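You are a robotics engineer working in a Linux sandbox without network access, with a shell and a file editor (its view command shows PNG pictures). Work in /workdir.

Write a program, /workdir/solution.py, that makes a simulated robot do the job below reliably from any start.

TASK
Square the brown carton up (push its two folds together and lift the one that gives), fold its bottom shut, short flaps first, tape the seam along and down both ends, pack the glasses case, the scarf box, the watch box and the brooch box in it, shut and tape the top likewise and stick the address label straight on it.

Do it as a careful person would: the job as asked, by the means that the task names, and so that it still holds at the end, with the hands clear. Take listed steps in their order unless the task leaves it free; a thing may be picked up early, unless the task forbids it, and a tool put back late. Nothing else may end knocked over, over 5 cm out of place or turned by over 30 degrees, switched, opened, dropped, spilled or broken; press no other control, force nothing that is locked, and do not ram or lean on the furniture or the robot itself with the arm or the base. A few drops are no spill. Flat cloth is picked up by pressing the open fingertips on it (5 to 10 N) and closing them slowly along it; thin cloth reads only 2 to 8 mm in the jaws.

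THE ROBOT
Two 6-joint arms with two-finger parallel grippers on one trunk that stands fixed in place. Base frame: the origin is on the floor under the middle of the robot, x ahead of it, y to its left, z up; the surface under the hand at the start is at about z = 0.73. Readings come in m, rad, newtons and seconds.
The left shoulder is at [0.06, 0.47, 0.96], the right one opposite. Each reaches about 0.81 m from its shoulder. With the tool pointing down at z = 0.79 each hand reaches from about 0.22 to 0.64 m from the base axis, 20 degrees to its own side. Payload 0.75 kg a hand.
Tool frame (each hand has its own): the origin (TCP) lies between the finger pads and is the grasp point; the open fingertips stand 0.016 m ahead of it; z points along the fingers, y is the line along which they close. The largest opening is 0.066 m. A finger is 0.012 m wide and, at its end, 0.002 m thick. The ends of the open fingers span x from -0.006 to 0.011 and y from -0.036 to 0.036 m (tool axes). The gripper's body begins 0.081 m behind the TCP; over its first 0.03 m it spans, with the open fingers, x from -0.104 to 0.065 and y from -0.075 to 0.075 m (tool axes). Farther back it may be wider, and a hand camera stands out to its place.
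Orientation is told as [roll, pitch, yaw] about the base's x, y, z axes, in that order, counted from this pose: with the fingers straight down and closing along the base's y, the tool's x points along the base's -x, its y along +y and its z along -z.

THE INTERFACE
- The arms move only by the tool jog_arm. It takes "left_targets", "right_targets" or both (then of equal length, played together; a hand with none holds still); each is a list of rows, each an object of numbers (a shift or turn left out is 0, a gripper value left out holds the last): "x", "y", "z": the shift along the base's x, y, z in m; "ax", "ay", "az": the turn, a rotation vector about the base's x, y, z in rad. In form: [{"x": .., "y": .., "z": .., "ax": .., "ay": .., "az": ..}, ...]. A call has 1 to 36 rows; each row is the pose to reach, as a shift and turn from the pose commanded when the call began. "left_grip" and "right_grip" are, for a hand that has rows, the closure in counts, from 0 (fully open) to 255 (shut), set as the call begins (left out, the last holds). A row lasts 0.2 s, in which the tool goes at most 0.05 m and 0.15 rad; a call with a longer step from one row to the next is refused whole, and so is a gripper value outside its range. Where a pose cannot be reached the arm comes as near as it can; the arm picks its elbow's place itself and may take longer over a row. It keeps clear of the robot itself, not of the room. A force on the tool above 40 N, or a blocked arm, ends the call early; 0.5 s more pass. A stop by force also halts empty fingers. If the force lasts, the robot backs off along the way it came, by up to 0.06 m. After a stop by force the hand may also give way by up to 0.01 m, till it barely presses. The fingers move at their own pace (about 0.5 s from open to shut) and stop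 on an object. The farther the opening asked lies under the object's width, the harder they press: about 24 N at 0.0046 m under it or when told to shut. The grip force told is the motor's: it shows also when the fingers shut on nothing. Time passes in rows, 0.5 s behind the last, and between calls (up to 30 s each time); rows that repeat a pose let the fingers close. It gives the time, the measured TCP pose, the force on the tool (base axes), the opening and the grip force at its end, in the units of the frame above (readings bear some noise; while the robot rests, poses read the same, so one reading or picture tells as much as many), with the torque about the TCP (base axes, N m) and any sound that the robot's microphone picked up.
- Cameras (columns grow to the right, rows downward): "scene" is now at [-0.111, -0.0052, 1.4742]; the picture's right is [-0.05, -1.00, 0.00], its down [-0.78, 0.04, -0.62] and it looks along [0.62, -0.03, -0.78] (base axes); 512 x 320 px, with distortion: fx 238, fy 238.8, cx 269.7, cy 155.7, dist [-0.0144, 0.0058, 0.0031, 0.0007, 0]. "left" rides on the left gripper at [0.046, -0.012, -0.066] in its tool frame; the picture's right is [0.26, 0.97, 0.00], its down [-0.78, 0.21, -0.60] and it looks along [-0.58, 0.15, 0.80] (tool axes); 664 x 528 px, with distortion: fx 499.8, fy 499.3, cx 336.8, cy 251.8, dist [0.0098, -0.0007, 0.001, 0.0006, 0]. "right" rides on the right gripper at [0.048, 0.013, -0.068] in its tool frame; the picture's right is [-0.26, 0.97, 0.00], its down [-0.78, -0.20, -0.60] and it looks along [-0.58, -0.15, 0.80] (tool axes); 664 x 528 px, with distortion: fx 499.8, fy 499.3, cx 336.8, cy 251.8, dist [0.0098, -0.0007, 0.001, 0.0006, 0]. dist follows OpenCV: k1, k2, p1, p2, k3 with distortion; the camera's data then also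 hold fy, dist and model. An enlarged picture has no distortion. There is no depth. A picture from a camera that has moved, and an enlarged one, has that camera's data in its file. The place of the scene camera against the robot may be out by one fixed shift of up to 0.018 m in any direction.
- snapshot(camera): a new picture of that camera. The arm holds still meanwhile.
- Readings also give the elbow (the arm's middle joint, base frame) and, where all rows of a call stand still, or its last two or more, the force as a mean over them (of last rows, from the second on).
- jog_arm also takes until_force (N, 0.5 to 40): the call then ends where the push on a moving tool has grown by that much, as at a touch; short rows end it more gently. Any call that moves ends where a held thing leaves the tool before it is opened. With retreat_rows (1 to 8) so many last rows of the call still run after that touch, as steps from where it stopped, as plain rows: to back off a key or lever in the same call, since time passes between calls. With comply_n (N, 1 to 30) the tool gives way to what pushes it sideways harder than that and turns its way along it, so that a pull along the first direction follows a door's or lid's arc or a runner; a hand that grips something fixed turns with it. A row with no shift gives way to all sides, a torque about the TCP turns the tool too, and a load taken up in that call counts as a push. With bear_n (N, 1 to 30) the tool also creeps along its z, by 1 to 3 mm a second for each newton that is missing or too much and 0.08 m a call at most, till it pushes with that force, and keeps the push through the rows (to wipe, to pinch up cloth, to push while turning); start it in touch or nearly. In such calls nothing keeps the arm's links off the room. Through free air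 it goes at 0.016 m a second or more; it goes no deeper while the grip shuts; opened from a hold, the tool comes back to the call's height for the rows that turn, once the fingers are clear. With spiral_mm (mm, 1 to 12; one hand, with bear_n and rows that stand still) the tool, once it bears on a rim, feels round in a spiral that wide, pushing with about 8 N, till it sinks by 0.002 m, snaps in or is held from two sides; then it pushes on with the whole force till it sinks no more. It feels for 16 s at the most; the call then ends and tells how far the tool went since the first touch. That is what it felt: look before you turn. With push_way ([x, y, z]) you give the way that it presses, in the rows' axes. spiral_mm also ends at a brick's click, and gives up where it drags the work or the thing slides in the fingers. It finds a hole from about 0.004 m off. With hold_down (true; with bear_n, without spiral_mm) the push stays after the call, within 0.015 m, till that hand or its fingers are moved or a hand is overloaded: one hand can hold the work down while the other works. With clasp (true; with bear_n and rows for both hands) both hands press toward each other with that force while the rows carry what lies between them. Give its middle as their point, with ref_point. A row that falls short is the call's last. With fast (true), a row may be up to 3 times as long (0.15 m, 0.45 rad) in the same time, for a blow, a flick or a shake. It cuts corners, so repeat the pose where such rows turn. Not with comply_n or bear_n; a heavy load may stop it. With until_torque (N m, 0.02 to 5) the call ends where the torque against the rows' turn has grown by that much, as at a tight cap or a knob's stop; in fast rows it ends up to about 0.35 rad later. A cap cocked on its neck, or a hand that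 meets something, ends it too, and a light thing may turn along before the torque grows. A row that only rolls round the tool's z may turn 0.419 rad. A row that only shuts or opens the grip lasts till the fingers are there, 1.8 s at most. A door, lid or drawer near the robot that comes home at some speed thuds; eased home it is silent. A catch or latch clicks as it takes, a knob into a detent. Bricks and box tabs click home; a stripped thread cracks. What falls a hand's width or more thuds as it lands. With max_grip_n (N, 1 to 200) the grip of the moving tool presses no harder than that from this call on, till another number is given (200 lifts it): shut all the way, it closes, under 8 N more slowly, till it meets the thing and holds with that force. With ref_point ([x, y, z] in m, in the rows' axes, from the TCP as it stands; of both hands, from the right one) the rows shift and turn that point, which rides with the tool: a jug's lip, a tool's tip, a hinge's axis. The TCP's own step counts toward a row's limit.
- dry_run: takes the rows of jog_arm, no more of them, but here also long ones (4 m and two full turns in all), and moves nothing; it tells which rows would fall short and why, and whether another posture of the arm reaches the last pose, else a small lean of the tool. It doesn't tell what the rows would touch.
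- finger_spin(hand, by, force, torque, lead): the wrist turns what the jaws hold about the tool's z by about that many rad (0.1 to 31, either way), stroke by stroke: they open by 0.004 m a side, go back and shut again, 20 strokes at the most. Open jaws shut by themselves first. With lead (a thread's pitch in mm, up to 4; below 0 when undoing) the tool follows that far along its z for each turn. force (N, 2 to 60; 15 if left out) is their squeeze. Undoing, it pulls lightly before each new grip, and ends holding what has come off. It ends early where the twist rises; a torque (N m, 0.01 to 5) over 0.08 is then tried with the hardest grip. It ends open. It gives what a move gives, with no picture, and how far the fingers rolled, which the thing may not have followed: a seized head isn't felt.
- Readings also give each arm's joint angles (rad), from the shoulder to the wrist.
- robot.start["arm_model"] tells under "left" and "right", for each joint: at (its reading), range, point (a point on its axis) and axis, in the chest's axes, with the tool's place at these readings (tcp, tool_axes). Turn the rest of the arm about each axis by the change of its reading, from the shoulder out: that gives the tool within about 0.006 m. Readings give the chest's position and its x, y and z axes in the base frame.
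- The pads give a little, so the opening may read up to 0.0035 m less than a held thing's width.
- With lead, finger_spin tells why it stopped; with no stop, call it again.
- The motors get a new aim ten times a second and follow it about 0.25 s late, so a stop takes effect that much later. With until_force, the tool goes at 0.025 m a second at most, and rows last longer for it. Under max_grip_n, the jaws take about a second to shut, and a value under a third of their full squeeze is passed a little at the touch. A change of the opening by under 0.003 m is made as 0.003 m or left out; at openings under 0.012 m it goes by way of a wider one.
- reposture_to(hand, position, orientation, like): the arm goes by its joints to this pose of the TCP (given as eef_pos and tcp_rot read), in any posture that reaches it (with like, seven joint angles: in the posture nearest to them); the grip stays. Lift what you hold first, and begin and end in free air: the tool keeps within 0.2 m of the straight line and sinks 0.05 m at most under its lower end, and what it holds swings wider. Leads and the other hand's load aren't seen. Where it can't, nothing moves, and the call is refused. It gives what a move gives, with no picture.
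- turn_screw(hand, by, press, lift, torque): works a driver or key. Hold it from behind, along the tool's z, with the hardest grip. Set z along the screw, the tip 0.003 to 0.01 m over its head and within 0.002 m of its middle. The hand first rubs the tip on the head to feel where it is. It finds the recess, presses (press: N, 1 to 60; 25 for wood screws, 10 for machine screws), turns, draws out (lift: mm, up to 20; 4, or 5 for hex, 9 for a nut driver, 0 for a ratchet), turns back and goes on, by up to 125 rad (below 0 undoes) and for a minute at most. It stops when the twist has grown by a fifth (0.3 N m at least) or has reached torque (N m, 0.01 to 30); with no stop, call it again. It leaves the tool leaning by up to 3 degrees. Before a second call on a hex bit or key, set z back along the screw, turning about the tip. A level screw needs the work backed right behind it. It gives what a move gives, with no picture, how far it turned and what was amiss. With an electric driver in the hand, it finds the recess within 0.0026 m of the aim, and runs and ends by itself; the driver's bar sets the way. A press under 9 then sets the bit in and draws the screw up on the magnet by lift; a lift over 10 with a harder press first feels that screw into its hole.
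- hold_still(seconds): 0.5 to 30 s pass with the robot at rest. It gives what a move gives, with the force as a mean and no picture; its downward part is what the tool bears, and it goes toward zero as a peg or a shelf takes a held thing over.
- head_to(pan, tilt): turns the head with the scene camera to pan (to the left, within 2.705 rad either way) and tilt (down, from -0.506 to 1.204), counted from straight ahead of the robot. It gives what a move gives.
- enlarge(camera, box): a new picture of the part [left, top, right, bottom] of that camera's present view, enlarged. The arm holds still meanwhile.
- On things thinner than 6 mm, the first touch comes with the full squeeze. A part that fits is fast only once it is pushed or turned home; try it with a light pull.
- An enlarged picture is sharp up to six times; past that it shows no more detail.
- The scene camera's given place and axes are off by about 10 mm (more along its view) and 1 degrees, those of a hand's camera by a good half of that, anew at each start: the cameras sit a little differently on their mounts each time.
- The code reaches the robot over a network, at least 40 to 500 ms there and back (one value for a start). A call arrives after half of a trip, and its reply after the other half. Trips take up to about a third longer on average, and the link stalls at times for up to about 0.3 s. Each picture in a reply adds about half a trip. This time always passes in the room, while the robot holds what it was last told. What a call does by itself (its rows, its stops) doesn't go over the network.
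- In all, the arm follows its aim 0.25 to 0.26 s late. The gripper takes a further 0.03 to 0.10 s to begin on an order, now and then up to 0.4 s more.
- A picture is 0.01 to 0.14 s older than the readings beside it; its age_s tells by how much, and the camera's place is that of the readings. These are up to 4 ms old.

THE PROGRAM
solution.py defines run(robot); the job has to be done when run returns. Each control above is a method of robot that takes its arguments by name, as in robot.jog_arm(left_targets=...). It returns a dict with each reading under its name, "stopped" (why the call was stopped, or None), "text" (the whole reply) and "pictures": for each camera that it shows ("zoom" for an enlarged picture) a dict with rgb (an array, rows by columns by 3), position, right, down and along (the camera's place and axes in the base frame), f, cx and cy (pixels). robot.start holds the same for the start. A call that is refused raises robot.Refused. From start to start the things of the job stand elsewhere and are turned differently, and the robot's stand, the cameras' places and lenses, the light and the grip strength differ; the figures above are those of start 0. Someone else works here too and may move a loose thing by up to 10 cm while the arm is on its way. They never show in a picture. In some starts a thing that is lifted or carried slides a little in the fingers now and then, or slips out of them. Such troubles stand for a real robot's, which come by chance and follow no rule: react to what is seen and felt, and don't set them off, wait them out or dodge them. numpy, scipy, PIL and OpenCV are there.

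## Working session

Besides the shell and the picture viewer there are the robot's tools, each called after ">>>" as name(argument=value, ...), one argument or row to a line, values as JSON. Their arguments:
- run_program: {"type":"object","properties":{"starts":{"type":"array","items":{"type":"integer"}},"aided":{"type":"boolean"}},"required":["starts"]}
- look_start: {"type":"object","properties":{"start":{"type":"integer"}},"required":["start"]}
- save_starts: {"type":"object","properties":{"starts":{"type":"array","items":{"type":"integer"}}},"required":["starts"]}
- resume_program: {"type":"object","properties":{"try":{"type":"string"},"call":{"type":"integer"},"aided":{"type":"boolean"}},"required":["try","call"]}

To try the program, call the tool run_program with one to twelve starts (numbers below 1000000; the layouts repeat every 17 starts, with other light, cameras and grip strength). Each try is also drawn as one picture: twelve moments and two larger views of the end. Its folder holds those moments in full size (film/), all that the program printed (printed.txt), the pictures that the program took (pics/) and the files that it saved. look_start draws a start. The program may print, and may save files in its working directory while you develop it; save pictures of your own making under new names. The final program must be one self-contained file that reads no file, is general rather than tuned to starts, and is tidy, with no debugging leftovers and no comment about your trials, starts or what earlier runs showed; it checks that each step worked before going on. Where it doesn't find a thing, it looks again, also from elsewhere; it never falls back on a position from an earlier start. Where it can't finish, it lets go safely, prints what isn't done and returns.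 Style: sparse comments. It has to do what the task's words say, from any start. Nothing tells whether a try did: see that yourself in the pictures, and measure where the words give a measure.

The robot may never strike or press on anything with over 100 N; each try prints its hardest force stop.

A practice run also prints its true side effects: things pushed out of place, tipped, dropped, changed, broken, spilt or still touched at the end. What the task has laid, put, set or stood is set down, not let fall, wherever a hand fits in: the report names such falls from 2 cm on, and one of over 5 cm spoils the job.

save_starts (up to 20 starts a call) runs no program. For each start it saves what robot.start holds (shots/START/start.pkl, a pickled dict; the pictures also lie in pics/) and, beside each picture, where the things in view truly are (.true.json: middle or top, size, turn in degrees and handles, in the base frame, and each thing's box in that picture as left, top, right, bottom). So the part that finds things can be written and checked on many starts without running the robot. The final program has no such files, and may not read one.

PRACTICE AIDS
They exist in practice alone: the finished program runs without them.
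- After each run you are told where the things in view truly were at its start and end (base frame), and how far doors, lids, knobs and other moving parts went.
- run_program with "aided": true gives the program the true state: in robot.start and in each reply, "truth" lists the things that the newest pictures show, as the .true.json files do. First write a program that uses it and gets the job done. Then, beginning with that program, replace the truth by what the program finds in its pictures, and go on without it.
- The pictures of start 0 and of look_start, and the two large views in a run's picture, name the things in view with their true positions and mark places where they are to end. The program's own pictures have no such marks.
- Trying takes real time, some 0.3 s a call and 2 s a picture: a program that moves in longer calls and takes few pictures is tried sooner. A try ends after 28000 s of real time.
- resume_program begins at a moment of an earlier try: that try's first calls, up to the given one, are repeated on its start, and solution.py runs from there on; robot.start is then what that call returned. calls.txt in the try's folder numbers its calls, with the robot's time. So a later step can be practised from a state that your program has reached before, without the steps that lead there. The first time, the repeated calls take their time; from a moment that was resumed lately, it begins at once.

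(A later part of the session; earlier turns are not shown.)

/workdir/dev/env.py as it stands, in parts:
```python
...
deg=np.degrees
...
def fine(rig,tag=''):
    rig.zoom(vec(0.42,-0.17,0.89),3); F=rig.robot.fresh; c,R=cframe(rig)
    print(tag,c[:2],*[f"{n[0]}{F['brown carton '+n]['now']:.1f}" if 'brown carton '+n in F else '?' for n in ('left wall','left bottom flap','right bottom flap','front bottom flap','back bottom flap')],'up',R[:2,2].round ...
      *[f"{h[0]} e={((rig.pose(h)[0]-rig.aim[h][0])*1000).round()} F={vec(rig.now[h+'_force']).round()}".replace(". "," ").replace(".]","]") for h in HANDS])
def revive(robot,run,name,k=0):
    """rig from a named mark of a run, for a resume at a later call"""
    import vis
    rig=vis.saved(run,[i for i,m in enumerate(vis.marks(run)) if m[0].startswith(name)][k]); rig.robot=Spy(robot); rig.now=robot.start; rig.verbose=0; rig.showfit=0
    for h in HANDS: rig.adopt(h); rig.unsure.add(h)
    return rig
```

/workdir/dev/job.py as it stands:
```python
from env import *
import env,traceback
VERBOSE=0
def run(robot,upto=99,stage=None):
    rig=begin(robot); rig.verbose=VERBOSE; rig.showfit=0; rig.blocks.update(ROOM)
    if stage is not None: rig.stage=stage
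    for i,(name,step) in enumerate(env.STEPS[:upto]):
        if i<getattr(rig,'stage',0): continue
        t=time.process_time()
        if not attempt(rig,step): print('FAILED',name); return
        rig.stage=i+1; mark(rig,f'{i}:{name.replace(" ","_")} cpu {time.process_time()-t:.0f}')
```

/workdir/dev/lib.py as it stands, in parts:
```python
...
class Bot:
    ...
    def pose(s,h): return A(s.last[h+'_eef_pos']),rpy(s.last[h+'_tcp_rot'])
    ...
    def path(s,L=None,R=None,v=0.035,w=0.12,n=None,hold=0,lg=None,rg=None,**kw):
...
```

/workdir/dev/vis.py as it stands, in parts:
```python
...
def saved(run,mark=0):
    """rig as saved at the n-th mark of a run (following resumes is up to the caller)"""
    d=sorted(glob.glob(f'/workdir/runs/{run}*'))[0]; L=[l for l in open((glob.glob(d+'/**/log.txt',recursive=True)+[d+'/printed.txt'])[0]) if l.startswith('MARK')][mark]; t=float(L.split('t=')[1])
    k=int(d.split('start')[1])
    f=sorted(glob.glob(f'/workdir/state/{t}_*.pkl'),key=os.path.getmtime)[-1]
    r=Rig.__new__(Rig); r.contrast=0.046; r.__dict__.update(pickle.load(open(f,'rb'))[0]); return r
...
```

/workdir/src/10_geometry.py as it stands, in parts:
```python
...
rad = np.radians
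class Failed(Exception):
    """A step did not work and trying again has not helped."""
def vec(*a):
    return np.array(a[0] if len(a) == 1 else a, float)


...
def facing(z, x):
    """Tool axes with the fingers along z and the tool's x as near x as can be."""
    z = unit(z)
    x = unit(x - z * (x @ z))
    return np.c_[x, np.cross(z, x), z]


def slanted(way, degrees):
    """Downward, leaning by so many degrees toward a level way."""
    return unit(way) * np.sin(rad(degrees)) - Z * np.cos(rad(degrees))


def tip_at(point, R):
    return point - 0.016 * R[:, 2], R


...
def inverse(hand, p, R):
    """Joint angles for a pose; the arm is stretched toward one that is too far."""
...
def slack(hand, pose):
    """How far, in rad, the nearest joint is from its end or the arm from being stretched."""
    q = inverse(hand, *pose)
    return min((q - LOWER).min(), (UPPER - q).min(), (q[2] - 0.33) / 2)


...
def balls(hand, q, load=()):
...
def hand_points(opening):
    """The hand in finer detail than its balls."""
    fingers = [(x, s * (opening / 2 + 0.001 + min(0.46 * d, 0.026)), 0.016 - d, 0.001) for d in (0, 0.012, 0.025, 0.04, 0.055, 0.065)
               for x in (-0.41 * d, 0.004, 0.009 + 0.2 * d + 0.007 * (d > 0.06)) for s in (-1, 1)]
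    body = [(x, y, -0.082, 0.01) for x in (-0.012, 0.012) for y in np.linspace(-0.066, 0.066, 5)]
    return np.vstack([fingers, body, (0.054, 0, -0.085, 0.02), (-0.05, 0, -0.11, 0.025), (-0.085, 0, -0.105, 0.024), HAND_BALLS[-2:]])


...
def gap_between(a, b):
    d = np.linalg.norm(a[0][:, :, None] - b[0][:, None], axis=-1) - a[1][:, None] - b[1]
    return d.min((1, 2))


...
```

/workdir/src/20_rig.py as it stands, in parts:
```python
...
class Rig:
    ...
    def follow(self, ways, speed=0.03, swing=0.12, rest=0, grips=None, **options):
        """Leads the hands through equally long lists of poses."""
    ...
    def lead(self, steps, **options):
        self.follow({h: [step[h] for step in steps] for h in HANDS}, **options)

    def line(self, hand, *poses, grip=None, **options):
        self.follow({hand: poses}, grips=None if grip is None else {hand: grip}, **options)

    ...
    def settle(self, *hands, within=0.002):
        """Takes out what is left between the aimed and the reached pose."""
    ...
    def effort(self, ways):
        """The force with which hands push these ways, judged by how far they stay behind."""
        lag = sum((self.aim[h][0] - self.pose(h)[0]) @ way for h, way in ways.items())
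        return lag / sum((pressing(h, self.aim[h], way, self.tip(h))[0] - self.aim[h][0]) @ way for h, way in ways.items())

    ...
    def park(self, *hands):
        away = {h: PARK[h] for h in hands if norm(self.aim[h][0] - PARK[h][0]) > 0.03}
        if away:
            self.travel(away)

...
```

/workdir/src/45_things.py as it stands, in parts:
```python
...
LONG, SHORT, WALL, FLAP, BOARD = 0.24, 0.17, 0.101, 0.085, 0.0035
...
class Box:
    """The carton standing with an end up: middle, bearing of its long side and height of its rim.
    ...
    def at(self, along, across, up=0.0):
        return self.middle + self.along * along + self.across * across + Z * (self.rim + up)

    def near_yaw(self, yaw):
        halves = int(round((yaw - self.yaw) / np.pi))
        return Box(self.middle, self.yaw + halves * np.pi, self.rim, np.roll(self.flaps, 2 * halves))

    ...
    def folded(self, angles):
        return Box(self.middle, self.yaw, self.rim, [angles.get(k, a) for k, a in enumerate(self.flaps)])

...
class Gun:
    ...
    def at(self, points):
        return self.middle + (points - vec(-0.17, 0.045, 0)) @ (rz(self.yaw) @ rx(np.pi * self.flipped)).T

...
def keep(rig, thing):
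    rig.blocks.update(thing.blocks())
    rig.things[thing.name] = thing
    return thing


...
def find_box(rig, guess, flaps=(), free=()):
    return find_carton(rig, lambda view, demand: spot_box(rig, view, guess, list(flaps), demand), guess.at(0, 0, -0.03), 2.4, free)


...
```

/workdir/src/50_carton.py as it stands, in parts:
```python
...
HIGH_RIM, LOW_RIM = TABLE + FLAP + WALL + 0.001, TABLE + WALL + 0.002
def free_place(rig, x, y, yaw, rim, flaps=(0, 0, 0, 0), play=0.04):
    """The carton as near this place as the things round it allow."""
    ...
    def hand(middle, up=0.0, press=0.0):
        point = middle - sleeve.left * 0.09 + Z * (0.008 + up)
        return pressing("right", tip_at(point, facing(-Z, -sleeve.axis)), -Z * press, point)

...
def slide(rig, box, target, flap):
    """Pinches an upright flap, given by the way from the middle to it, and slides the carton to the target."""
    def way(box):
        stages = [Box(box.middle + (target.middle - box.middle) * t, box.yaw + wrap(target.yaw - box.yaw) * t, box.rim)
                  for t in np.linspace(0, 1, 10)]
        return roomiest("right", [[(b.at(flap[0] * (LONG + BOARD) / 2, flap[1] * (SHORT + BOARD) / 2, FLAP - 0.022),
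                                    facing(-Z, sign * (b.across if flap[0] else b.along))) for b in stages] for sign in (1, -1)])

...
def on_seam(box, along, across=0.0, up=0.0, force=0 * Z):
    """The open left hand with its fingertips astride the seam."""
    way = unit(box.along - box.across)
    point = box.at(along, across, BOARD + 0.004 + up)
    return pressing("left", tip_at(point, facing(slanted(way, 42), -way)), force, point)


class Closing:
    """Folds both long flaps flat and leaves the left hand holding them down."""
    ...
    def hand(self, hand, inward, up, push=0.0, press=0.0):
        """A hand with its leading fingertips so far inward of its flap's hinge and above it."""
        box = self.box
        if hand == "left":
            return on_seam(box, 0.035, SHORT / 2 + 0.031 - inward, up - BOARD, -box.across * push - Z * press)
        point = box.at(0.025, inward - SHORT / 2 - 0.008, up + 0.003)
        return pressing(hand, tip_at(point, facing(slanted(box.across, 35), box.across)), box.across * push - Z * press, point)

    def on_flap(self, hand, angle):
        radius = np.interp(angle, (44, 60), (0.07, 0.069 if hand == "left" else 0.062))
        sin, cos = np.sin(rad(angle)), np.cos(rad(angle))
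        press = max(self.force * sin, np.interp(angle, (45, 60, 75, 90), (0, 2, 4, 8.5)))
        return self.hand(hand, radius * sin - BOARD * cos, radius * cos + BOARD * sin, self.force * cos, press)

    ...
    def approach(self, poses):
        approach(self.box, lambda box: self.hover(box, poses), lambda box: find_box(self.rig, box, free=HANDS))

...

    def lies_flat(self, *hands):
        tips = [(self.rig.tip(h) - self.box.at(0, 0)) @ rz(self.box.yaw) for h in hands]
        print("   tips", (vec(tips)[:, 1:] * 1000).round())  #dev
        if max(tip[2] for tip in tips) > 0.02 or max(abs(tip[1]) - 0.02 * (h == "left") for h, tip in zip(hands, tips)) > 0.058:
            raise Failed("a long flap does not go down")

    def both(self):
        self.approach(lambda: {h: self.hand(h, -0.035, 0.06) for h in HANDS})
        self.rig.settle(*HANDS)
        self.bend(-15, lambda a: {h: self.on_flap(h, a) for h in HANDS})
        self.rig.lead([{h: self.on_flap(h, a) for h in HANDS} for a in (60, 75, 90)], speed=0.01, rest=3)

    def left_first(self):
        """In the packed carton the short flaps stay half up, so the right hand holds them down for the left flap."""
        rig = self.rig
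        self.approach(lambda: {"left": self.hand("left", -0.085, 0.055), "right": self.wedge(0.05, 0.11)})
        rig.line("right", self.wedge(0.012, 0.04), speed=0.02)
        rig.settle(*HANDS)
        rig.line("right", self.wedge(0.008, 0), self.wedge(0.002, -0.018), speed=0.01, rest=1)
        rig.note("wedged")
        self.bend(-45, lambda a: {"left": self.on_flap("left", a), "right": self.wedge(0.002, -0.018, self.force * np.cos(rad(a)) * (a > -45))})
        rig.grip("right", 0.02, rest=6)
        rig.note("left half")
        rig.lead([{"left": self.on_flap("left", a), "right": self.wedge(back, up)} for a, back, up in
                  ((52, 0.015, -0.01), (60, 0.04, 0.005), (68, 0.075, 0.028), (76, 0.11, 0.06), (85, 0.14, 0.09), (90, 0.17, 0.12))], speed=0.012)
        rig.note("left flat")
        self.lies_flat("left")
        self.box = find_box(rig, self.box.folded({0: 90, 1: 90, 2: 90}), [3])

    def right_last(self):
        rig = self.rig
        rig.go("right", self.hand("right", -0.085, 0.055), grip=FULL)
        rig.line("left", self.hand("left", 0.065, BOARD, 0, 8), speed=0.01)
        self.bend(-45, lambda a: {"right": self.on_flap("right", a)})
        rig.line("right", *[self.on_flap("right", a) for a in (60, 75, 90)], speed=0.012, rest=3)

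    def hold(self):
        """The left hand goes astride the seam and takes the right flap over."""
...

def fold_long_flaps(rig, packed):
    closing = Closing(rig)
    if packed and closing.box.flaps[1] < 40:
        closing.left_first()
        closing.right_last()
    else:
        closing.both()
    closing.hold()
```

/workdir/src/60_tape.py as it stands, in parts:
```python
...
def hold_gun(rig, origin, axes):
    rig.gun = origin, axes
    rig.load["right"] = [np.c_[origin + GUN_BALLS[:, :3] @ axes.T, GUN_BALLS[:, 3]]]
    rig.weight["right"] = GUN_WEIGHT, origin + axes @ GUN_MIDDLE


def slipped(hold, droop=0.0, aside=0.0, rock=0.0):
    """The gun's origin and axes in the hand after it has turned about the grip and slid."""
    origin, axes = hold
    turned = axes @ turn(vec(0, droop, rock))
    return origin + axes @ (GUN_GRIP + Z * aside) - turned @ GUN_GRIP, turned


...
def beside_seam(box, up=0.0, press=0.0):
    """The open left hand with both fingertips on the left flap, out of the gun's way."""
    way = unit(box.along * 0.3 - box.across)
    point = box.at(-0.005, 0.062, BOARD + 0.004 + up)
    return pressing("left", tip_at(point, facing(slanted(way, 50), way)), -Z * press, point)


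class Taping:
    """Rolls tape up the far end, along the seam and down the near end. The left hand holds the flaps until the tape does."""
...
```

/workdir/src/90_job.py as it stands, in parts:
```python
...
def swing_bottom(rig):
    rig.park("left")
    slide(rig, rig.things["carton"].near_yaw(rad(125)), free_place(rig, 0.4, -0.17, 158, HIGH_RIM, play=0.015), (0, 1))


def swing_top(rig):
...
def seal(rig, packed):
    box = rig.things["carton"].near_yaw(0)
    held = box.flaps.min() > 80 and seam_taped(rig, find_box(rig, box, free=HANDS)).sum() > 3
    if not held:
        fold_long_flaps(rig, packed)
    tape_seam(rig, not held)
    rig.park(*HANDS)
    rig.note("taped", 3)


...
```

```bash
cd /workdir && cat src/60_tape.py
```

```text
# Taping

GUN_GRIP, GUN_TAIL, GUN_MIDDLE = vec((-0.2, 0.037, -0.0115), (-0.24, 0.037, 0), (-0.12, 0.05, 0))
GUN_WEIGHT, GUN_IN_HAND = 3.0, (ry(rad(-42)) @ DOWN @ rz(np.pi)).T @ rx(rad(-8.5))
GUN_EDGE = np.linspace((-0.17, 0.0465, 0.019), (-0.226, 0.0485, 0.019), 100)
GUN_BALLS = vec((0, 0, 0, 0.03), (-0.05, 0.02, 0, 0.03), (-0.106, 0.061, 0, 0.06), (-0.2, 0.037, 0, 0.022), (-0.28, 0.037, 0, 0.022))
UPRIGHT, STEEP = 86, 75
END, TOP, DEPTH = LONG / 2 + BOARD + ROLLER, BOARD + ROLLER, 0.058


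def hold_gun(rig, origin, axes):
    rig.gun = origin, axes
    rig.load["right"] = [np.c_[origin + GUN_BALLS[:, :3] @ axes.T, GUN_BALLS[:, 3]]]
    rig.weight["right"] = GUN_WEIGHT, origin + axes @ GUN_MIDDLE


def slipped(hold, droop=0.0, aside=0.0, rock=0.0):
    """The gun's origin and axes in the hand after it has turned about the grip and slid."""
    origin, axes = hold
    turned = axes @ turn(vec(0, droop, rock))
    return origin + axes @ (GUN_GRIP + Z * aside) - turned @ GUN_GRIP, turned


def spot_rock(view, pose):
    """The handle rocks between the jaws. The hand's own camera sees its edge, and so by how much the nose is up."""
    steps = cv2.Sobel(cv2.GaussianBlur(np.sqrt(view.rgb.astype(np.float32)), (0, 0), 1.5), cv2.CV_32F, 1, 0)
    rocks, sides = [a.ravel() for a in np.meshgrid(rad(np.arange(-10, 12, 0.25)), np.arange(-0.006, 0.006, 0.0001))]
    edges = (GUN_EDGE - GUN_GRIP) @ rz(-rocks) + sides[:, None, None] * Y
    worth = view.sample(pose[0] + edges @ (pose[1] @ GUN_IN_HAND).T, np.minimum(np.linalg.norm(steps, axis=2), 4)).mean(1)
    spot_rock.last = worth.max(), sides[worth.argmax()], view.pixel(pose[0] + edges[worth.argmax()] @ (pose[1] @ GUN_IN_HAND).T)  #dev
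    return rocks[worth > worth.max() - 0.1].mean() if worth.max() > 2 else None


def gun_arc(gun, grip, angles, skew):
    """The hand on the gun's handle while this is raised about the nose, and then lifted off."""
    nose = gun.at(X * 0.005) * (1, 1, 0) + Z * TABLE
    points = [nose + turn(heading(gun.yaw + np.pi / 2) * rad(a)) @ (gun.at(grip) - nose) for a in angles]
    return [(p, rz(gun.yaw + rad(skew) + np.pi) @ DOWN) for p in points + [points[-1] + Z * 0.04]]


def gun_way(gun):
    return roomiest("right", [gun_arc(gun, GUN_GRIP, (0, 7, 15, 25, 35, 45), skew) for skew in (0, -4, 4, -8, 8)], 0.12)


def handy(gun):
    return not gun.flipped and min(slack("right", pose) for pose in gun_way(gun)) > -0.02


def homeward(gun, home):
    """Ways to raise the gun by its tail until it hangs, and to lay it down at home. The leaning hand decides to which side."""
    options = []
    for pull, skew in itertools.product((0, 0.5, 1), (0, 180)):
        up = gun_arc(gun, GUN_TAIL, range(0, 76, 15), skew)
        up = [tip_at(p + (up[0][0] - p) * (pull, pull, 0) - Z * 0.004, R) for p, R in up]
        arc = gun_arc(home, GUN_TAIL, range(0, 76, 15), skew + 180 * gun.flipped)
        down = [tip_at(p - Z * 0.002, turn(heading(home.yaw - np.pi / 2) * rad(lean)) @ R)
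                for (p, R), lean in zip(arc + arc[-1:], (0, 0, 0, 10, 20, 32, 32, 8))]
        options.append((up, down[::-1]))
    return max(options, key=lambda ways: min(0.15, *[slack("right", pose) for pose in ways[0] + ways[1]]))


def grasp_handle(rig, pose):
    rig.line("right", (pose[0] + Z * 0.035, pose[1]), speed=0.02)
    rig.settle("right")
    rig.line("right", pose, speed=0.01)
    if abs(rig.grip("right", 0, rest=6, max_grip_n=12) - 0.021) > 0.006:
        raise Failed("the jaws are not on the handle")


def bring_gun_home(rig, gun):
    up, down = homeward(gun, rig.home)
    grasp_handle(rig, up[0])
    rig.weight["right"] = GUN_WEIGHT, np.zeros(3)
    rig.line("right", *up[1:], speed=0.012)
    rig.load["right"] = [vec((0, 0, 0.13, 0.08), (0, 0, 0.22, 0.05))]
    rig.note("hanging")
    rig.go("right", down[0], pace=0.5)
    rig.note("hanging")
    rig.load["right"], rig.weight["right"] = (), (GUN_WEIGHT / 2, np.zeros(3))
    for way in (down[1:], down[::-1] + down, down[::-1] + down):
        rig.line("right", *way, speed=0.01, rest=1)
        view = rig.zoom(rig.home.middle, 3.2)
        if likeness(view, evidence(rig, view, ["red", "tape"], ["table"]), rig.home.parts(GUN_ROLL))[0] > 0.2:
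            break
    rig.weight["right"] = 0.0, np.zeros(3)
    rig.grip("right", 0.05, max_grip_n=200)
    rig.shift("right", Z * 0.08, speed=0.02)
    keep(rig, rig.home)


def fetch_gun(rig):
    """In a light grip the gun's nose stays down as the handle is raised, until the handle rests against the gripper's body."""
    def hover(gun):
        p, R = gun_way(gun)[0] if handy(gun) or not rig.home else homeward(gun, rig.home)[0][0]
        rig.go("right", (p + Z * 0.09, R), grip=0.055)

    def find(gun):
        return keep(rig, rig.search("tape gun", lambda view: spot_gun(rig, view, gun) or spot_flipped_gun(rig, view), gun.middle, 3.2, ["right"]))

    def take(way):
        grasp_handle(rig, way[0])
        rig.weight["right"] = GUN_WEIGHT / 2, np.zeros(3)
        rig.line("right", *way[1:-1], (way[-2][0] + Z * 0.008, way[-2][1]), speed=0.012)
        rig.grip("right", 0, rest=6, max_grip_n=200)
        hold_gun(rig, *slipped((GUN_IN_HAND @ -GUN_GRIP, GUN_IN_HAND), aside=0.009))
        rig.line("right", way[-1], speed=0.02)
        if not holding(rig, "right"):
            raise Failed("the tape gun has left the hand")

    for _ in range(5):
        gun = approach(rig.things["tape gun"], hover, find)
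        rig.home = rig.home or gun
        try:
            if handy(gun):
                return take(gun_way(gun))
            bring_gun_home(rig, gun)
        except Failed as trouble:
            print("Taking the tape gun again:", trouble)
            rig.gun = None
            rig.withdraw("right")
    raise Failed("the tape gun cannot be taken")


def put_gun_back(rig):
    """Sets the sunken nose down first and lays the handle down round it."""
    way = gun_way(keep(rig, rig.home))[::-1]
    rig.go("right", way[0], pace=0.6)
    rig.line("right", way[1], speed=0.01)
    rig.weight["right"] = 0.0, np.zeros(3)
    rig.line("right", *way[2:], speed=0.01, rest=1, max_grip_n=12)
    rig.grip("right", 0.05, max_grip_n=200)
    rig.load["right"], rig.gun = (), None
    rig.shift("right", Z * 0.08, speed=0.02)


def beside_seam(box, up=0.0, press=0.0):
    """The open left hand with both fingertips on the left flap, out of the gun's way."""
    way = unit(box.along * 0.3 - box.across)
    point = box.at(-0.005, 0.062, BOARD + 0.004 + up)
    return pressing("left", tip_at(point, facing(slanted(way, 50), way)), -Z * press, point)


class Taping:
    """Rolls tape up the far end, along the seam and down the near end. The left hand holds the flaps until the tape does."""

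    def __init__(self, rig, astride):
        self.rig, self.box, self.astride = rig, rig.things["carton"].near_yaw(0), astride
        self.aside, self.force, self.rock, self.lean = 0.0, 1.0, 0.0, 0.0

    def pose(self, along, up, pitch=STEEP, ahead=0.0, press=0.0):
        """The roller on the seam's line and the gun's nose down by pitch."""
        box = self.box
        push = (box.along * ahead - Z * press) * self.force
        gun = facing(self.lean * Z - box.across, box.along * np.cos(rad(pitch)) - Z * np.sin(rad(pitch)))
        origin, axes = slipped(self.rig.gun, rock=self.rock)
        point, R = box.at(along, self.aside, up), gun @ axes.T
        return pressing("right", (point - R @ origin, R), push, point)

    def roll(self, *steps, speed=0.006, **options):
        self.rig.line("right", *[self.pose(*s) for s in steps], speed=speed, swing=0.06, **options)

    def where(self):
        p, R = self.rig.pose("right")
        return (p + R @ slipped(self.rig.gun, rock=self.rock)[0] - self.box.at(0, 0)) @ rz(self.box.yaw)

    def see_gun(self, spread):
        """Fits how the gun sits in the hand. Neither the tape on the carton nor the roll's card core tells anything."""
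        def shape(x, parts=(GUN_ROLL, GUN_HANDLE, GUN_STRIP)):
            origin, axes = slipped(rig.gun, *x, self.rock)
            return [p + (origin + part @ axes.T) @ R.T for part in parts]

        rig, box = self.rig, self.box
        if not holding(rig, "right"):
            raise Failed("the tape gun has left the hand")
        p, R = rig.pose("right")
        view = rig.zoom(shape((0, 0))[0].mean(0), 3.6)
        strip = outline(view, [slab(box.middle, box.yaw, LONG + 0.012, 0.052, box.rim - 0.05, box.rim + BOARD)])
        found = evidence(rig, view, ["red", "tape"]) - strip * evidence(rig, view, ["tape"], [])
        for reach in (1, 3):
            x = fit([(view, found, shape)], np.zeros(2), vec(spread) * reach, stay=60)
            match, seen = edge_match(view, found * (1 - outline(view, shape(x, [GUN_CORE]))), shape(x, [GUN_ROLL]))
            print(f"   hold {np.degrees(x[0]):.1f} {x[1] * 1000:.1f} match {match:.2f} {seen:.2f}", end="")  #dev
            if match > 0.72 and seen > 0.15 and abs(x).max() < 0.3:
                hold_gun(rig, *slipped(rig.gun, *x))
                return True
        return False

    def look(self):
        """The gun hides the carton's far end, so only a shift across the seam is believed."""
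        with contextlib.suppress(Failed):
            box = find_box(self.rig, self.box)
            self.box = keep(self.rig, Box(box.at((self.box.middle - box.middle) @ box.along, 0), box.yaw, box.rim, box.flaps))
        self.see_gun((0.025, 0.0003))
        gshow(self)

    def see_rock(self):
        """Tells whether the gun has rocked since the last look."""
        before, seen = self.rock, spot_rock(self.rig.look("right"), self.rig.pose("right"))
        self.rock = before if seen is None else seen
        print(f"   r {np.degrees(self.rock):.1f}/{spot_rock.last[0]:.1f}", end="")  #dev
        return abs(self.rock - before) > rad(1.5)

    def arrive(self):
        for along in (0.12, 0.09, 0.06):
            self.rig.go("right", self.pose(along, 0.09), pace=0.6)
            self.see_rock()
            if self.see_gun((0.06, 0.007)):
                gshow(self, "arrived")
                return
        raise Failed("the tape gun is not seen in the hand")

    def come_to(self, *steps):
        """Brings the roller through free air to a place just off the carton."""
        self.roll(*steps, speed=0.012, rest=1)
        self.see_rock()
        self.roll(steps[-1])
        self.rig.settle("right")
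        gshow(self, "pre")

    def correct(self, error):
        """The roller is so far, in the carton's axes, from where it was thought to be."""
        origin, axes = self.rig.gun
        hold_gun(self.rig, origin + rz(self.box.yaw) @ error @ self.rig.pose("right")[1], axes)

    def bear(self, along, up, pitch, ahead, press):
        """Presses the roller on the carton, and learns from where it comes to rest how far it is from the hand."""
        out, sunk = unit((-ahead, 0, press)), 0.0
        for _ in range(10):
            self.roll((along, up, pitch, ahead, press), rest=1)
            rocked = self.see_rock()
            miss = np.clip((self.where() - (along, 0, up)) @ out, -0.005, 0.01)
            self.correct(-out * miss)
            sunk -= miss
            print(f"   give {miss * 1000:.1f}", end="")  #dev
            if sunk > 0.022:
                break
            if abs(miss) < 0.002 and not rocked:
                return
            if rocked and ahead > 0:
                self.roll((along - 0.002, self.where()[2], pitch), (along - 0.002, up, pitch))
        raise Failed("the roller does not come to bear on the carton")

    def bear_on_line(self, along, up=TOP, pitch=STEEP, ahead=0, press=5):
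        """The roller is eased and set right if it has run off the seam's line."""
        self.bear(along, up, pitch, ahead, press)
        self.look()
        if abs(self.where()[1] - self.aside) > 0.004:
            self.roll((along, up, pitch), (along - 0.003 * np.sign(ahead), up + 0.003 * np.sign(press), pitch), rest=1)
            self.rig.settle("right")
            self.roll((along, up, pitch))
            self.bear(along, up, pitch, ahead, press)
            gshow(self, "righted")

    def far_end(self):
        self.come_to((END + 0.018, 0.04, UPRIGHT), (END + 0.018, -DEPTH, UPRIGHT))
        self.bear_on_line(END, -DEPTH, UPRIGHT, -3.5, 0)
        self.bear(END, -0.032, UPRIGHT - 2, -3.5, 0)
        self.roll((END, -0.004, UPRIGHT - 4, -3.5), speed=0.005, rest=1)
        gshow(self, "up")
        self.roll((END + 0.004, 0.002), (END, TOP + 0.018), speed=0.01)

    def make_way(self):
        rig, box = self.rig, self.box
        if self.astride:
            rig.line("left", on_seam(box, HOLD), on_seam(box, HOLD - 0.01, 0.02, 0.03), on_seam(box, HOLD - 0.03, 0.1, 0.05), speed=0.02)
        elif norm(rig.aim["left"][0] - beside_seam(box)[0]) < 0.1:
            rig.line("left", (rig.pose("left")[0] + Z * 0.03, rig.pose("left")[1]), speed=0.015)
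        self.astride = False
        rig.go("left", beside_seam(box, 0.04), grip=FULL)
        rig.settle("left")
        rig.line("left", beside_seam(box), beside_seam(box, 0, 9), speed=0.01)

    def seam(self):
        """Tells whether it got to the end."""
        stops, rips = (0.105, 0.075, 0.03, -0.02, -0.075, -0.125), self.rig.rips
        self.come_to((stops[0], TOP + 0.018))
        for here, there in zip(stops, stops[1:]):
            self.bear_on_line(here)
            if self.astride and there < 0:
                if self.rig.rips == rips:
                    self.roll((here, TOP), (here, TOP + 0.08))
                    return False
                self.make_way()
            self.roll((there, TOP, STEEP, 0, 5))
        return True

    def near_end(self):
        """The jaws bear the push best if the gun lies as flat as the robot's platform allows, and leans against the gripper.

        Weak jaws bear little more than the tape needs, so the push grows only while no tape is heard to come off the roll."""
        rig, pitches = self.rig, (12, 20) if self.box.rim > LOW_RIM else (28, 33)
        pitch, least = [np.interp(rig.now["right_grip_force"], (21, 25), span) for span in (pitches, (2.4, 3.1))]
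        self.roll((-END + 0.004, TOP - 0.002, STEEP, 0, 2), (-END - 0.016, 0.014))
        rig.settle("right")
        self.look()
        mark(self.rig, "off")
        self.lean = 0.15
        self.come_to((-END - 0.022, 0.012, pitch), (-END - 0.022, -0.01, pitch))
        self.correct(X * 0.005)
        rips = rig.rips
        for push in least + vec(0, 0.4, 0.8):
            if push > least:
                self.roll((-END, -0.034, pitch), (-END, -0.01, pitch))
            for depth in (0.01, 0.034):
                self.bear(-END, -depth, pitch, push, 0)
                gshow(self, "wall")
            if rig.rips > rips:
                break
        self.bear(-END, -DEPTH, pitch, push, 0)
        gshow(self, "wall")
        self.roll((-END - 0.015, -DEPTH + 0.005, pitches[1]), (-END - 0.03, 0.02, pitches[1]), (-END - 0.035, 0.06, 45), speed=0.012)

    def strip(self, far, top, near):
        self.rock, self.lean = 0.0, 0.0
        self.arrive()
        if far:
            self.far_end()
        if top and not self.seam():
            return
        if near and not top:
            self.come_to((0.05, 0.06), (-0.09, 0.06), (-0.09, TOP + 0.018))
            self.bear_on_line(-0.09)
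        if near:
            self.near_end()
        else:
            self.rig.shift("right", Z * 0.08, speed=0.012)


def taped(view, middles, across):
    """Which of these spots on a wall show tape: the colour changes sharply at both its edges."""
    def colour(offset):
        spots = vec([[m + Z * a + across * (offset + b) for a in np.linspace(-0.004, 0.004, 5) for b in (-0.002, 0, 0.002)] for m in middles])
        return np.log(np.median(view.sample(spots), 1) + 4.0)

    steps = [[colour(shift + side * 0.018) - colour(shift + side * 0.03) for side in (-1, 1)] for shift in np.linspace(-0.009, 0.009, 7)]
    contrast = np.linalg.norm(steps, axis=-1).min(1).max(0)
    print("   cells", contrast.round(2))  #dev
    return contrast > 0.12


def seam_taped(rig, box):
    """Which stretches of the seam, from the near end on, show tape."""
    spots = [box.at(a, b, BOARD) for a in np.linspace(-0.108, 0.108, 10) for b in (-0.012, -0.006, 0.006, 0.012)]
    view = rig.zoom(box.at(-0.02, 0), 3.2)
    shares = view.sample(vec(spots).reshape(10, 4, 3), evidence(rig, view, ["tape"], ["carton", "table"])).mean(1)
    print("   cells", shares.round(1))  #dev
    return shares > 0.2


def end_taped(rig, box, end):
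    """The far end is out of the scene camera's view, so the right hand goes and looks."""
    spots = [box.at(end * (LONG / 2 + BOARD), 0, -depth) for depth in (0.01, 0.03, 0.049)]
    if end < 0:
        view = rig.zoom(spots[1], 4)
    else:
        view = rig.peer("right", spots[1], [box.at(*at) for at in ((0.21, 0, 0.12), (0.19, -0.03, 0.14), (0.19, -0.08, 0.13),
                                                                    (0.19, -0.12, 0.1), (0.17, -0.1, 0.12), (0.16, -0.07, 0.14))])
    if view: rig.walls = getattr(rig, "walls", []) + [view.sample(plane(box.at(end * (LONG / 2 + BOARD), .07, .015), -Z * .0005, -box.across * .0005, 200, 280))]; cv2.imwrite("walls.png", np.hstack(rig.walls)[..., ::-1])  #dev
    return taped(view, spots, box.across) if view else np.ones(3, bool)


def tape_seam(rig, astride):
    """Lays a strip, and more tape wherever a bare spot shows."""
    taping, far, top, near = Taping(rig, astride), *np.zeros((3, 3), bool)
    for taping.aside, taping.force in ((0.002, 1), (0.004, 1.15), (-0.004, 1.2), (0.008, 1.25)):
        if not taping.astride:
            taping.make_way()
        fetch_gun(rig)
        taping.box = find_box(rig, taping.box)
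        mark(rig, "gun")
        taping.strip(not far.all(), not top.all(), not near.all())
        put_gun_back(rig)
        box = taping.box = find_box(rig, taping.box)
        far = far if far.all() else end_taped(rig, box, 1)
        top, near = seam_taped(rig, box) & (not taping.astride), end_taped(rig, box, -1)
        if far.all() and top.all() and near.all():
            break
    if not (far[:2].all() and top.all() and near[:2].all()):
        raise Failed("the tape does not cover the seam and both ends")
    rig.line("left", beside_seam(box), beside_seam(box, 0.05))
    rig.home = None
```

```bash
cd /workdir && sed -n '160,215p' src/10_geometry.py; python - <<'E'
import sys; sys.path.insert(0,'dev')
from vis import *
rig=saved('130',4)
hold_gun(rig, *slipped((GUN_IN_HAND @ -GUN_GRIP, GUN_IN_HAND), aside=0.009))
for mid in ((.4,-.17),(.424,-.176),(.4,-.16),(.415,-.16),(.43,-.16),(.43,-.15),(.415,-.145),(.39,-.145)):
  box=Box(vec(*mid,0),rad(-22.5),HIGH_RIM); rig.things['carton']=box
  t=Taping(rig,True)
  P=[(0.12,0.09),(END+.018,.04,UPRIGHT),(END+.018,-DEPTH,UPRIGHT),(END,-.004,UPRIGHT-4),(0.105,TOP),(-0.125,TOP)]
  o=[round(float(slack('right',t.pose(*p))),2) for p in P]
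  t.lean=.15
  o+=[round(float(slack('right',t.pose(*p))),2) for p in [(-END-.022,.012,12),(-END,-DEPTH,12),(-END,-DEPTH,20)]]
  print(mid,o,'left',round(slack('left',beside_seam(box)),2),round(slack('left',on_seam(box,HOLD)),2))
E
```

```text
# Clearance: the arm is a set of balls, the room a set of upright boxes

HAND_BALLS = vec([(0, s * y, z, r) for s in (-1, 1) for y, z, r in
                  ((0.028, 0.006, 0.012), (0.034, -0.02, 0.018), (0.04, -0.05, 0.026), (0.05, -0.1, 0.03))]
                 + [(0, 0, -0.1, 0.035), (-0.05, 0, -0.1, 0.03), (-0.08, 0, -0.1, 0.028),
                    (0.046, 0, -0.072, 0.024), (0, 0, -0.15, 0.042), (0, 0, -0.2, 0.042)])


def balls(hand, q, load=()):
    p, R, elbow, wrist = chain(hand, np.atleast_2d(q))
    local = np.vstack([HAND_BALLS, *load])
    t = np.linspace(0, 0.85, 6)[:, None]
    centres = np.concatenate([p[:, None] + np.einsum("nij,kj->nki", R, local[:, :3]),
                              elbow[:, None] + t * (wrist - elbow)[:, None]], 1)
    return centres, np.r_[local[:, 3], np.full(len(t), 0.04)]


def block(centre, yaw, half_x, half_y, top):
    return vec(centre[0], centre[1], yaw, half_x, half_y, top)


def gap_to_blocks(centres, radii, blocks):
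    b = vec(blocks)
    d = centres[..., None, :2] - b[:, :2]
    c, s = np.cos(b[:, 2]), np.sin(b[:, 2])
    out = np.stack([abs(d[..., 0] * c + d[..., 1] * s) - b[:, 3], abs(d[..., 1] * c - d[..., 0] * s) - b[:, 4],
                    centres[..., None, 2] - b[:, 5]])
    gap = np.linalg.norm(np.maximum(out, 0), axis=0) + np.minimum(out.max(0), 0)
    return (gap.min(-1) - radii).min(-1)


def hand_points(opening):
    """The hand in finer detail than its balls."""
    fingers = [(x, s * (opening / 2 + 0.001 + min(0.46 * d, 0.026)), 0.016 - d, 0.001) for d in (0, 0.012, 0.025, 0.04, 0.055, 0.065)
               for x in (-0.41 * d, 0.004, 0.009 + 0.2 * d + 0.007 * (d > 0.06)) for s in (-1, 1)]
    body = [(x, y, -0.082, 0.01) for x in (-0.012, 0.012) for y in np.linspace(-0.066, 0.066, 5)]
    return np.vstack([fingers, body, (0.054, 0, -0.085, 0.02), (-0.05, 0, -0.11, 0.025), (-0.085, 0, -0.105, 0.024), HAND_BALLS[-2:]])


def clearance(hand, pose, blocks, points=hand_points(FULL)):
    centres, radii = balls(hand, inverse(hand, *pose))
    centres = np.vstack([pose[0] + points[:, :3] @ pose[1].T, centres[0, len(HAND_BALLS):]])
    return gap_to_blocks(centres, np.r_[points[:, 3], radii[len(HAND_BALLS):]], blocks)


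def gap_between(a, b):
    d = np.linalg.norm(a[0][:, :, None] - b[0][:, None], axis=-1) - a[1][:, None] - b[1]
    return d.min((1, 2))


def joint_line(points, step):
    out = [points[0][None]]
        n = int(abs(b - a).max() / step) + 1
        out.append(a + (b - a) * np.arange(1, n + 1)[:, None] / n)
    return np.vstack(out)
(0.4, -0.17) [0.44, 0.35, 0.53, 0.53, 0.58, 0.57, 0.75, 0.7, 0.8] left 0.28 0.34
(0.424, -0.176) [0.39, 0.27, 0.47, 0.47, 0.57, 0.54, 0.78, 0.73, 0.83] left 0.16 0.27
(0.4, -0.16) [0.43, 0.34, 0.52, 0.52, 0.58, 0.58, 0.73, 0.68, 0.78] left 0.31 0.37
(0.415, -0.16) [0.4, 0.29, 0.48, 0.48, 0.57, 0.56, 0.74, 0.69, 0.79] left 0.26 0.35
(0.43, -0.16) [0.36, 0.23, 0.44, 0.44, 0.54, 0.54, 0.75, 0.7, 0.8] left 0.21 0.32
(0.43, -0.15) [0.35, 0.21, 0.43, 0.43, 0.53, 0.55, 0.73, 0.68, 0.78] left 0.25 0.35
(0.415, -0.145) [0.38, 0.27, 0.47, 0.47, 0.56, 0.57, 0.71, 0.66, 0.76] left 0.31 0.4
(0.39, -0.145) [0.44, 0.35, 0.53, 0.52, 0.56, 0.6, 0.69, 0.64, 0.74] left 0.38 0.42
```

```bash
cd /workdir && grep -n "def spot_box" -A34 src/45_things.py; grep -n "def find_carton" -A22 src/45_things.py; python - <<'E'
import sys; sys.path.insert(0,'dev')
from vis import *
rig=saved('130',4)
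box=Box(vec(.415,-.16,0),rad(-22.5),HIGH_RIM)
def right(al,inward,up):
    point = box.at(al, inward - SHORT / 2 - 0.008, up + 0.003)
    return tip_at(point, facing(slanted(box.across, 35), box.across))
def fb(pose):
    P=hand_points(FULL); return (pose[0]+P[:,:3]@pose[1].T)[None],P[:,3]
for d in (0,-.01,-.02,-.03):
    r=right(.025+d,.062,BOARD)
    L=[on_seam(box,.035+d,SHORT/2+.031-.07),on_seam(box,HOLD+.015,.02),on_seam(box,HOLD)]
    print(d,[round(gap_between(balls('left',inverse('left',*l)),balls('right',inverse('right',*r)))[0]*1000) for l in L],[round(gap_between(fb(l),fb(r))[0]*1000) for l in L])
E
```

```text
212:def spot_box(rig, view, guess, free, demand=(0.84, 0.3)):
213-    """Fits the carton's place and the free flaps, first near the guess and then farther off."""
214-    def build(x):
215-        flaps = guess.flaps.copy()
216-        flaps[free] = x[3:]
217-        return Box(x, x[2], guess.rim, flaps)
218-
219-    def shape(x):
220-        return build(x).parts()
221-
222-    found, x = carton_evidence(rig, view), np.r_[guess.middle[:2], guess.yaw, guess.flaps[free]]
223-    sharp = found + 8 * card_edges(rig, view, found)
224-    for reach, layer in ((0.008, sharp), (0.03, found), (0.008, sharp)):
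225-        x = fit([(view, layer, shape)], x, np.r_[reach, reach, reach * 6, np.full(len(free), 8)], 18 + 2 * len(free), stay=8)
226-        if min(edge_match(view, found, shape(x)) - vec(demand)) > 0:
227-            return on_lines(view, build(x)) if view.name == "scene" and not free and guess.flaps.min() > 85 else build(x)
228-    return None
229-
230-
231-def bleached(rig, view, name):
232-    """Where the sun is too bright for the camera, pink turns white and yellow turns pale."""
233-    rgb = cv2.GaussianBlur(view.rgb, (0, 0), 0.7)
234-    if name == "brooch box":
235-        return (rgb[..., 0] > 250) & (rgb[..., 1] < 248) & (view.shares["white"] > 0.6)
236-    return (name == "scarf box") & (rgb[..., 1] > 238) & (tint(rgb)[..., 1] < rig.table_tint[view.name][1] - 0.07)
237-
238-
239-def item_evidence(rig, view, name):
240-    """The item's colour, with the print on it filled in. The standing carton may hide some of it."""
241-    if name in ITEMS:
242-        found = evidence(rig, view, [name], ["table", "carton", "white"]) - 0.3 * evidence(rig, view, set(ITEMS) - {name}, [])
243-        found[bleached(rig, view, name)] = 0.7
244-        box = rig.things.get("carton")
245-        if isinstance(box, Box) and ((np.vstack(box.parts()) - view.place) @ view.axes[:, 2]).min() > 0.02:
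246-            found[(outline(view, box.parts()) > 0) & (found < 0)] = 0
342:def find_carton(rig, spot, point, times, free):
343-    """A carton that is out of square or half hidden fits less well, so each further look asks a little less."""
344-    demands = itertools.chain([(0.84, 0.3), (0.81, 0.3) if free else (0.74, 0.18), (0.78, 0.3)], itertools.repeat((0.74, 0.25)))
345-    return keep(rig, rig.search("carton", lambda view: spot(view, next(demands)), point, times, free))
346-
347-
348-def find_sleeve(rig, point, angles, free=()):
349-    return find_carton(rig, lambda view, demand: spot_sleeve(rig, view, angles, demand), point, 2.6, free)
350-
351-
352-def find_box(rig, guess, flaps=(), free=()):
353-    return find_carton(rig, lambda view, demand: spot_box(rig, view, guess, list(flaps), demand), guess.at(0, 0, -0.03), 2.4, free)
354-
355-
356-def find_item(rig, name, point=vec(0.43, 0.13, TABLE), free=()):
357-    rough = rig.search(name, lambda view: spot_item(rig, view, name), point, 3, free)
358-    return keep(rig, spot_item(rig, rig.zoom(rough.middle + Z * rough.height, 6), name) or rough)
359-
360-
361-def find_gun(rig, point=vec(0.45, -0.55, TABLE), free=()):
362-    return keep(rig, rig.search("tape gun", lambda view: spot_gun(rig, view), point, 3.2, free))
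363-
364-
0 [45, 46, 45] [45, 51, 49]
-0.01 [45, 38, 40] [45, 43, 46]
-0.02 [45, 31, 32] [45, 34, 40]
-0.03 [45, 25, 23] [45, 26, 31]
```

```bash
cd /workdir && python - <<'E'
import re
p='src/50_carton.py'; s=open(p).read()
s=s.replace("return on_seam(box, 0.035, SHORT / 2 + 0.031 - inward","return on_seam(box, 0.015, SHORT / 2 + 0.031 - inward")
s=s.replace("point = box.at(0.025, inward - SHORT / 2 - 0.008, up + 0.003)","point = box.at(0.005, inward - SHORT / 2 - 0.008, up + 0.003)")
old=s[s.index("    def lies_flat(self, *hands):"):s.index("    def both(self):")]
new='''    def lies_flat(self, *hands):
        """The fingertips tell. If it has to be done again, a flap that was down springs back only half way."""
        tips = {h: (self.rig.tip(h) - self.box.at(0, 0)) @ rz(self.box.yaw) for h in hands}
        print("   tips", (vec(list(tips.values()))[:, 1:] * 1000).round().ravel())  #dev
        down = {h: tip[2] < 0.02 and abs(tip[1]) - 0.02 * (h == "left") < 0.058 for h, tip in tips.items()}
        if not all(down.values()):
            keep(self.rig, self.box.folded({2 - SIDE[h]: 55 * down[h] for h in hands}))
            raise Failed("a long flap does not go down")

'''
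s=s.replace(old,new)
s=s.replace('''    def left_first(self):
''','''    def in_turn(self, creased, stiff):
        """A flap that has been folded before does not push back, so its hand lays it flat and holds the carton by it."""
        def poses(a):
            return {stiff: self.on_flap(stiff, a), creased: self.hand(creased, 0.065, BOARD, self.force * np.cos(rad(a)), 8.5)}

        self.approach(lambda: {h: self.hand(h, -0.035, 0.06) for h in HANDS})
        self.rig.settle(*HANDS)
        self.rig.line(creased, *[self.on_flap(creased, a) for a in (0, 30, 44, 60, 75, 90)], speed=0.012, rest=1)
        self.bend(-15, poses)
        self.rig.lead([poses(a) for a in (60, 75, 90)], speed=0.01, rest=3)

    def left_first(self):
''')
old=s[s.index("def fold_long_flaps"):]
new='''def fold_long_flaps(rig, packed):
    closing = Closing(rig)
    left, right = closing.box.flaps[1::2] > 40
    if packed and not left:
        closing.left_first()
        closing.right_last()
    elif packed or left == right:
        closing.both()
    else:
        closing.in_turn(*HANDS[::1 if left else -1])
    closing.hold()
'''
s=s.replace(old,new)
open(p,'w').write(s)
p='src/90_job.py'; s=open(p).read()
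s=s.replace('''    rig.park("left")
    slide(rig, rig.things["carton"].near_yaw(rad(125)), free_place(rig, 0.4, -0.17, 158, HIGH_RIM, play=0.015), (0, 1))
''','''    rig.park("left")
    box = rig.things["carton"].near_yaw(rad(125))
    slide(rig, box, free_place(rig, 0.4, -0.16, 158, HIGH_RIM, play=0.02), (0, 1 if box.flaps[1] < 40 else -1))
''')
s=s.replace('''    if not held:
        fold_long_flaps(rig, packed)
''','''    if not packed and np.ptp(box.flaps[1::2]) > 40 and find_box(rig, box, [box.flaps.argmin()], HANDS).flaps.min() < 14:
        swing_bottom(rig)
    if not held:
        fold_long_flaps(rig, packed)
''')
open(p,'w').write(s)
E
cat > dev/step.py <<'E'
import job,env
from env import *
def bend(self, first, poses):
        fine(self.rig,'before'); print('box',self.box.middle,deg(self.box.yaw),self.box.flaps)
        for angles in (range(first, 1, 15), [15], [30], [44], [44]):
            ways = {h: [poses(a)[h] for a in angles] for h in poses(0)}
            self.rig.follow(ways, speed=0.012, rest=1)
            push = self.rig.effort({h: -SIDE[h] * self.box.across for h in ways})
            each=[round(float(self.rig.effort({h: -SIDE[h] * self.box.across})),1) for h in ways]
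            self.force = np.clip(push / np.cos(rad(angles[-1])) + 0.3, 1.5, 7)
            fine(self.rig,f'a{angles[-1]} f{self.force:.1f} {each}')
            print('      tips',*[((self.rig.tip(h) - self.box.at(0, 0)) @ rz(self.box.yaw)*1000).round() for h in ways])
env.Closing.bend=bend
def run(robot):
    rig=revive(robot,'130','4')
    keep(rig,Box(vec(.409,-.2,0),rad(-23),HIGH_RIM,(90,0,90,55)))
    env.tape_seam=lambda *a: (_ for _ in ()).throw(KeyError)
    seal(rig,False)
E
```

```text
(no output)
```

>>> resume_program(
  try="129_start90",
  call=123,
  aided=true,
)

```text
start 90: the program ran to its end; ended at 303 s after 42 calls; force stops 0; side effects: carton back bottom is still touched; carton front bottom is still touched; picture: runs/133_start90/film.png
truly, at the start (base frame, m): brown carton middle [0.487, -0.145, 0.732], turned -90.0 degrees; glasses case middle [0.453, 0.105, 0.748], turned -89.0 degrees; brown carton inside top [0.442, -0.145, 0.818], turned -90.0 degrees; scarf box middle [0.537, 0.105, 0.745], turned -92.0 degrees; watch box middle [0.367, 0.055, 0.75], turned -88.0 degrees; brooch box middle [0.369, 0.221, 0.744], turned -39.0 degrees; address label middle [0.65, 0.115, 0.805], turned -90.0 degrees; brown carton left bottom flap middle [0.397, -0.11, 0.739], turned to 0.0 degrees (shut 90.0, open 0.0); brown carton front bottom flap middle [0.393, -0.145, 0.732], turned to 0.0 degrees (shut 90.0, open 0.0); brown carton left wall middle [0.487, -0.11, 0.739], turned to 2.0 degrees (shut 90.0, open 0.0); brown carton back bottom flap middle [0.393, -0.315, 0.742], turned to 0.0 degrees (shut 90.0, open 0.0); brown carton back wall middle [0.487, -0.315, 0.742], turned to 178.0 degrees (shut 90.0, open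 0.0); brown carton left top flap middle [0.577, -0.11, 0.739], turned to 0.0 degrees (shut 90.0, open 0.0); brown carton front top flap middle [0.581, -0.145, 0.732], turned to 0.0 degrees (shut 90.0, open 0.0); brown carton back top flap middle [0.581, -0.315, 0.742], turned to 0.0 degrees (shut 90.0, open 0.0); phone bridge middle [0.567, 0.295, 0.747], turned -90.0 degrees
truly, at the end (base frame, m): brown carton middle [0.38, -0.239, 0.866], turned -22.0 degrees; glasses case middle [0.453, 0.105, 0.748], turned -89.0 degrees; brown carton inside top [0.413, -0.159, 0.911], turned -22.0 degrees; scarf box middle [0.537, 0.105, 0.745], turned -92.0 degrees; watch box middle [0.367, 0.055, 0.75], turned -88.0 degrees; brooch box middle [0.369, 0.221, 0.744], turned -39.0 degrees; address label middle [0.65, 0.115, 0.805], turned -90.0 degrees; brown carton left bottom flap middle [0.342, -0.131, 0.913], turned to 90.2 degrees (shut 90.0, open 0.0); brown carton front bottom flap middle [0.396, -0.199, 0.917], turned to 90.3 degrees (shut 90.0, open 0.0); brown carton left wall middle [0.302, -0.113, 0.866], turned to 88.3 degrees (shut 90.0, open 0.0); brown carton back bottom flap middle [0.434, -0.12, 0.917], turned to 90.3 degrees (shut 90.0, open 0.0); brown carton back wall middle [0.45, -0.08, 0.866], turned to 91.7 degrees (shut 90.0, open 0.0); brown carton right bottom flap middle [0.488, -0.188, 0.913], turned to 90.2 degrees (shut 90.0, open 0.0); brown carton left top flap middle [0.302, -0.113, 0.776], turned to 0.0 degrees (shut 90.0, open 0.0); brown carton front top flap middle [0.381, -0.237, 0.773], turned to 2.8 degrees (shut 90.0, open 0.0); brown carton back top flap middle [0.45, -0.08, 0.773], turned to 0.7 degrees (shut 90.0, open 0.0)
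truly, parts that move: brown carton left bottom flap turns from 90 (shut) to 0 (open) degrees: 0 at the start, 0 to 90.2 on the way, 90.2 at the end; brown carton front bottom flap turns from 90 (shut) to 0 (open) degrees: 0 at the start, 0 to 90.3 on the way, 90.3 at the end; brown carton left wall turns from 90 (shut) to 0 (open) degrees: 2 at the start, 2 to 88.3 on the way, 88.3 at the end; brown carton back bottom flap turns from 90 (shut) to 0 (open) degrees: 0 at the start, -0.9 to 90.3 on the way, 90.3 at the end; brown carton back wall turns from 90 (shut) to 0 (open) degrees: 178 at the start, 91.7 to 178 on the way, 91.7 at the end; brown carton left top flap turns from 90 (shut) to 0 (open) degrees: 0 at the start, 0 to 0 on the way, 0 at the end; brown carton front top flap turns from 90 (shut) to 0 (open) degrees: 0 at the start, -0.5 to 4.5 on the way, 2.8 at the end; brown carton back top flap turns from 90 (shut) to 0 (open) degrees: 0 at the start, -1.6 to 1.3 on the way, 0.7 at the end
CRASH Traceback (most recent call last):
```

```bash
cd /workdir && cut -c1-200 runs/133_start90/log.txt | head -40
```

```text
swung: c=[ 0.417 -0.162  0.868] long=[-0.92  0.4   0.  ] up=[ 0.    0.01 -1.  ] wall 88 B 90 89 45 -1 T 0 ? ? 0
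before [ 0.416 -0.16 ] l87.7 l90.0 r90.0 f90.3 b-0.2 up [-0.     0.001] l e=[ 1  1 -0] F=[-4  3 -0] r e=[4 2 9] F=[ 0  1 12]
box [ 0.422 -0.155  0.   ] -21.63370098629233 [90.     1.715 90.    55.   ]
a0 f1.5 [0.8, -1.8] [ 0.418 -0.155] l87.7 l90.0 r90.0 f90.3 b3.5 up [-0.     0.001] l e=[ 3  4 -0] F=[-6  5 -2] r e=[6 1 8] F=[-4 -4  8]
      tips [  9. 111.  75.] [  4. -29.   1.]
a15 f1.6 [2.1, -2.2] [ 0.418 -0.155] l87.7 l90.0 r90.0 f90.3 b8.7 up [-0.     0.001] l e=[12 10 -1] F=[-6  9  0] r e=[6 1 9] F=[-4 -3  9]
      tips [ 17. 106.  71.] [  5. -30.   1.]
a30 f3.0 [3.6, -2.4] [ 0.418 -0.155] l87.7 l90.0 r90.0 f90.3 b14.6 up [-0.001 -0.002] l e=[20 17  3] F=[-5 11  1] r e=[6 2 9] F=[-4 -3 10]
      tips [22. 99. 67.] [  5. -29.   1.]
a44 f4.2 [4.0, -1.7] [ 0.418 -0.155] l87.7 l90.0 r90.0 f90.3 b28.4 up [-0. -0.] l e=[24 17  8] F=[-1  8  5] r e=[7 0 8] F=[-2 -3 10]
      tips [22. 83. 59.] [  5. -29.   1.]
a44 f4.1 [3.8, -1.4] [ 0.416 -0.158] l88.0 l90.0 r90.0 f90.3 b31.3 up [-0. -0.] l e=[25 16  8] F=[1 5 5] r e=[ 7 -0  7] F=[-1 -2  5]
      tips [19. 76. 57.] [  5. -28.   1.]
folded: c=[ 0.415 -0.161  0.866] long=[-0.92  0.39 -0.  ] up=[-0. -0. -1.] wall 88 B 90 90 90 90 T ? ? 4 -0
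   tips [ 59.   6. -25.   1.]
held: c=[ 0.415 -0.16   0.866] long=[-0.92  0.39  0.  ] up=[-0. -0. -1.] wall 88 B 90 90 90 90 T 0 ? 3 1
   gap 0.97
CRASH Traceback (most recent call last):
  File "solution.py", line 7, in run
    step.run(robot)
    ~~~~~~~~^^^^^^^
  File "/workdir/dev/step.py", line 18, in run
    seal(rig,False)
    ~~~~^^^^^^^^^^^
  File "/workdir/src/90_job.py", line 31, in seal
    tape_seam(rig, not held)
    ~~~~~~~~~^^^^^^^^^^^^^^^
  File "/workdir/dev/step.py", line 17, in <lambda>
    env.tape_seam=lambda *a: (_ for _ in ()).throw(KeyError)
                             ~~~~~~~~~~~~~~~~~~~~~^^^^^^^^^^
  File "/workdir/dev/step.py", line 17, in <genexpr>
    env.tape_seam=lambda *a: (_ for _ in ()).throw(KeyError)
KeyError
```

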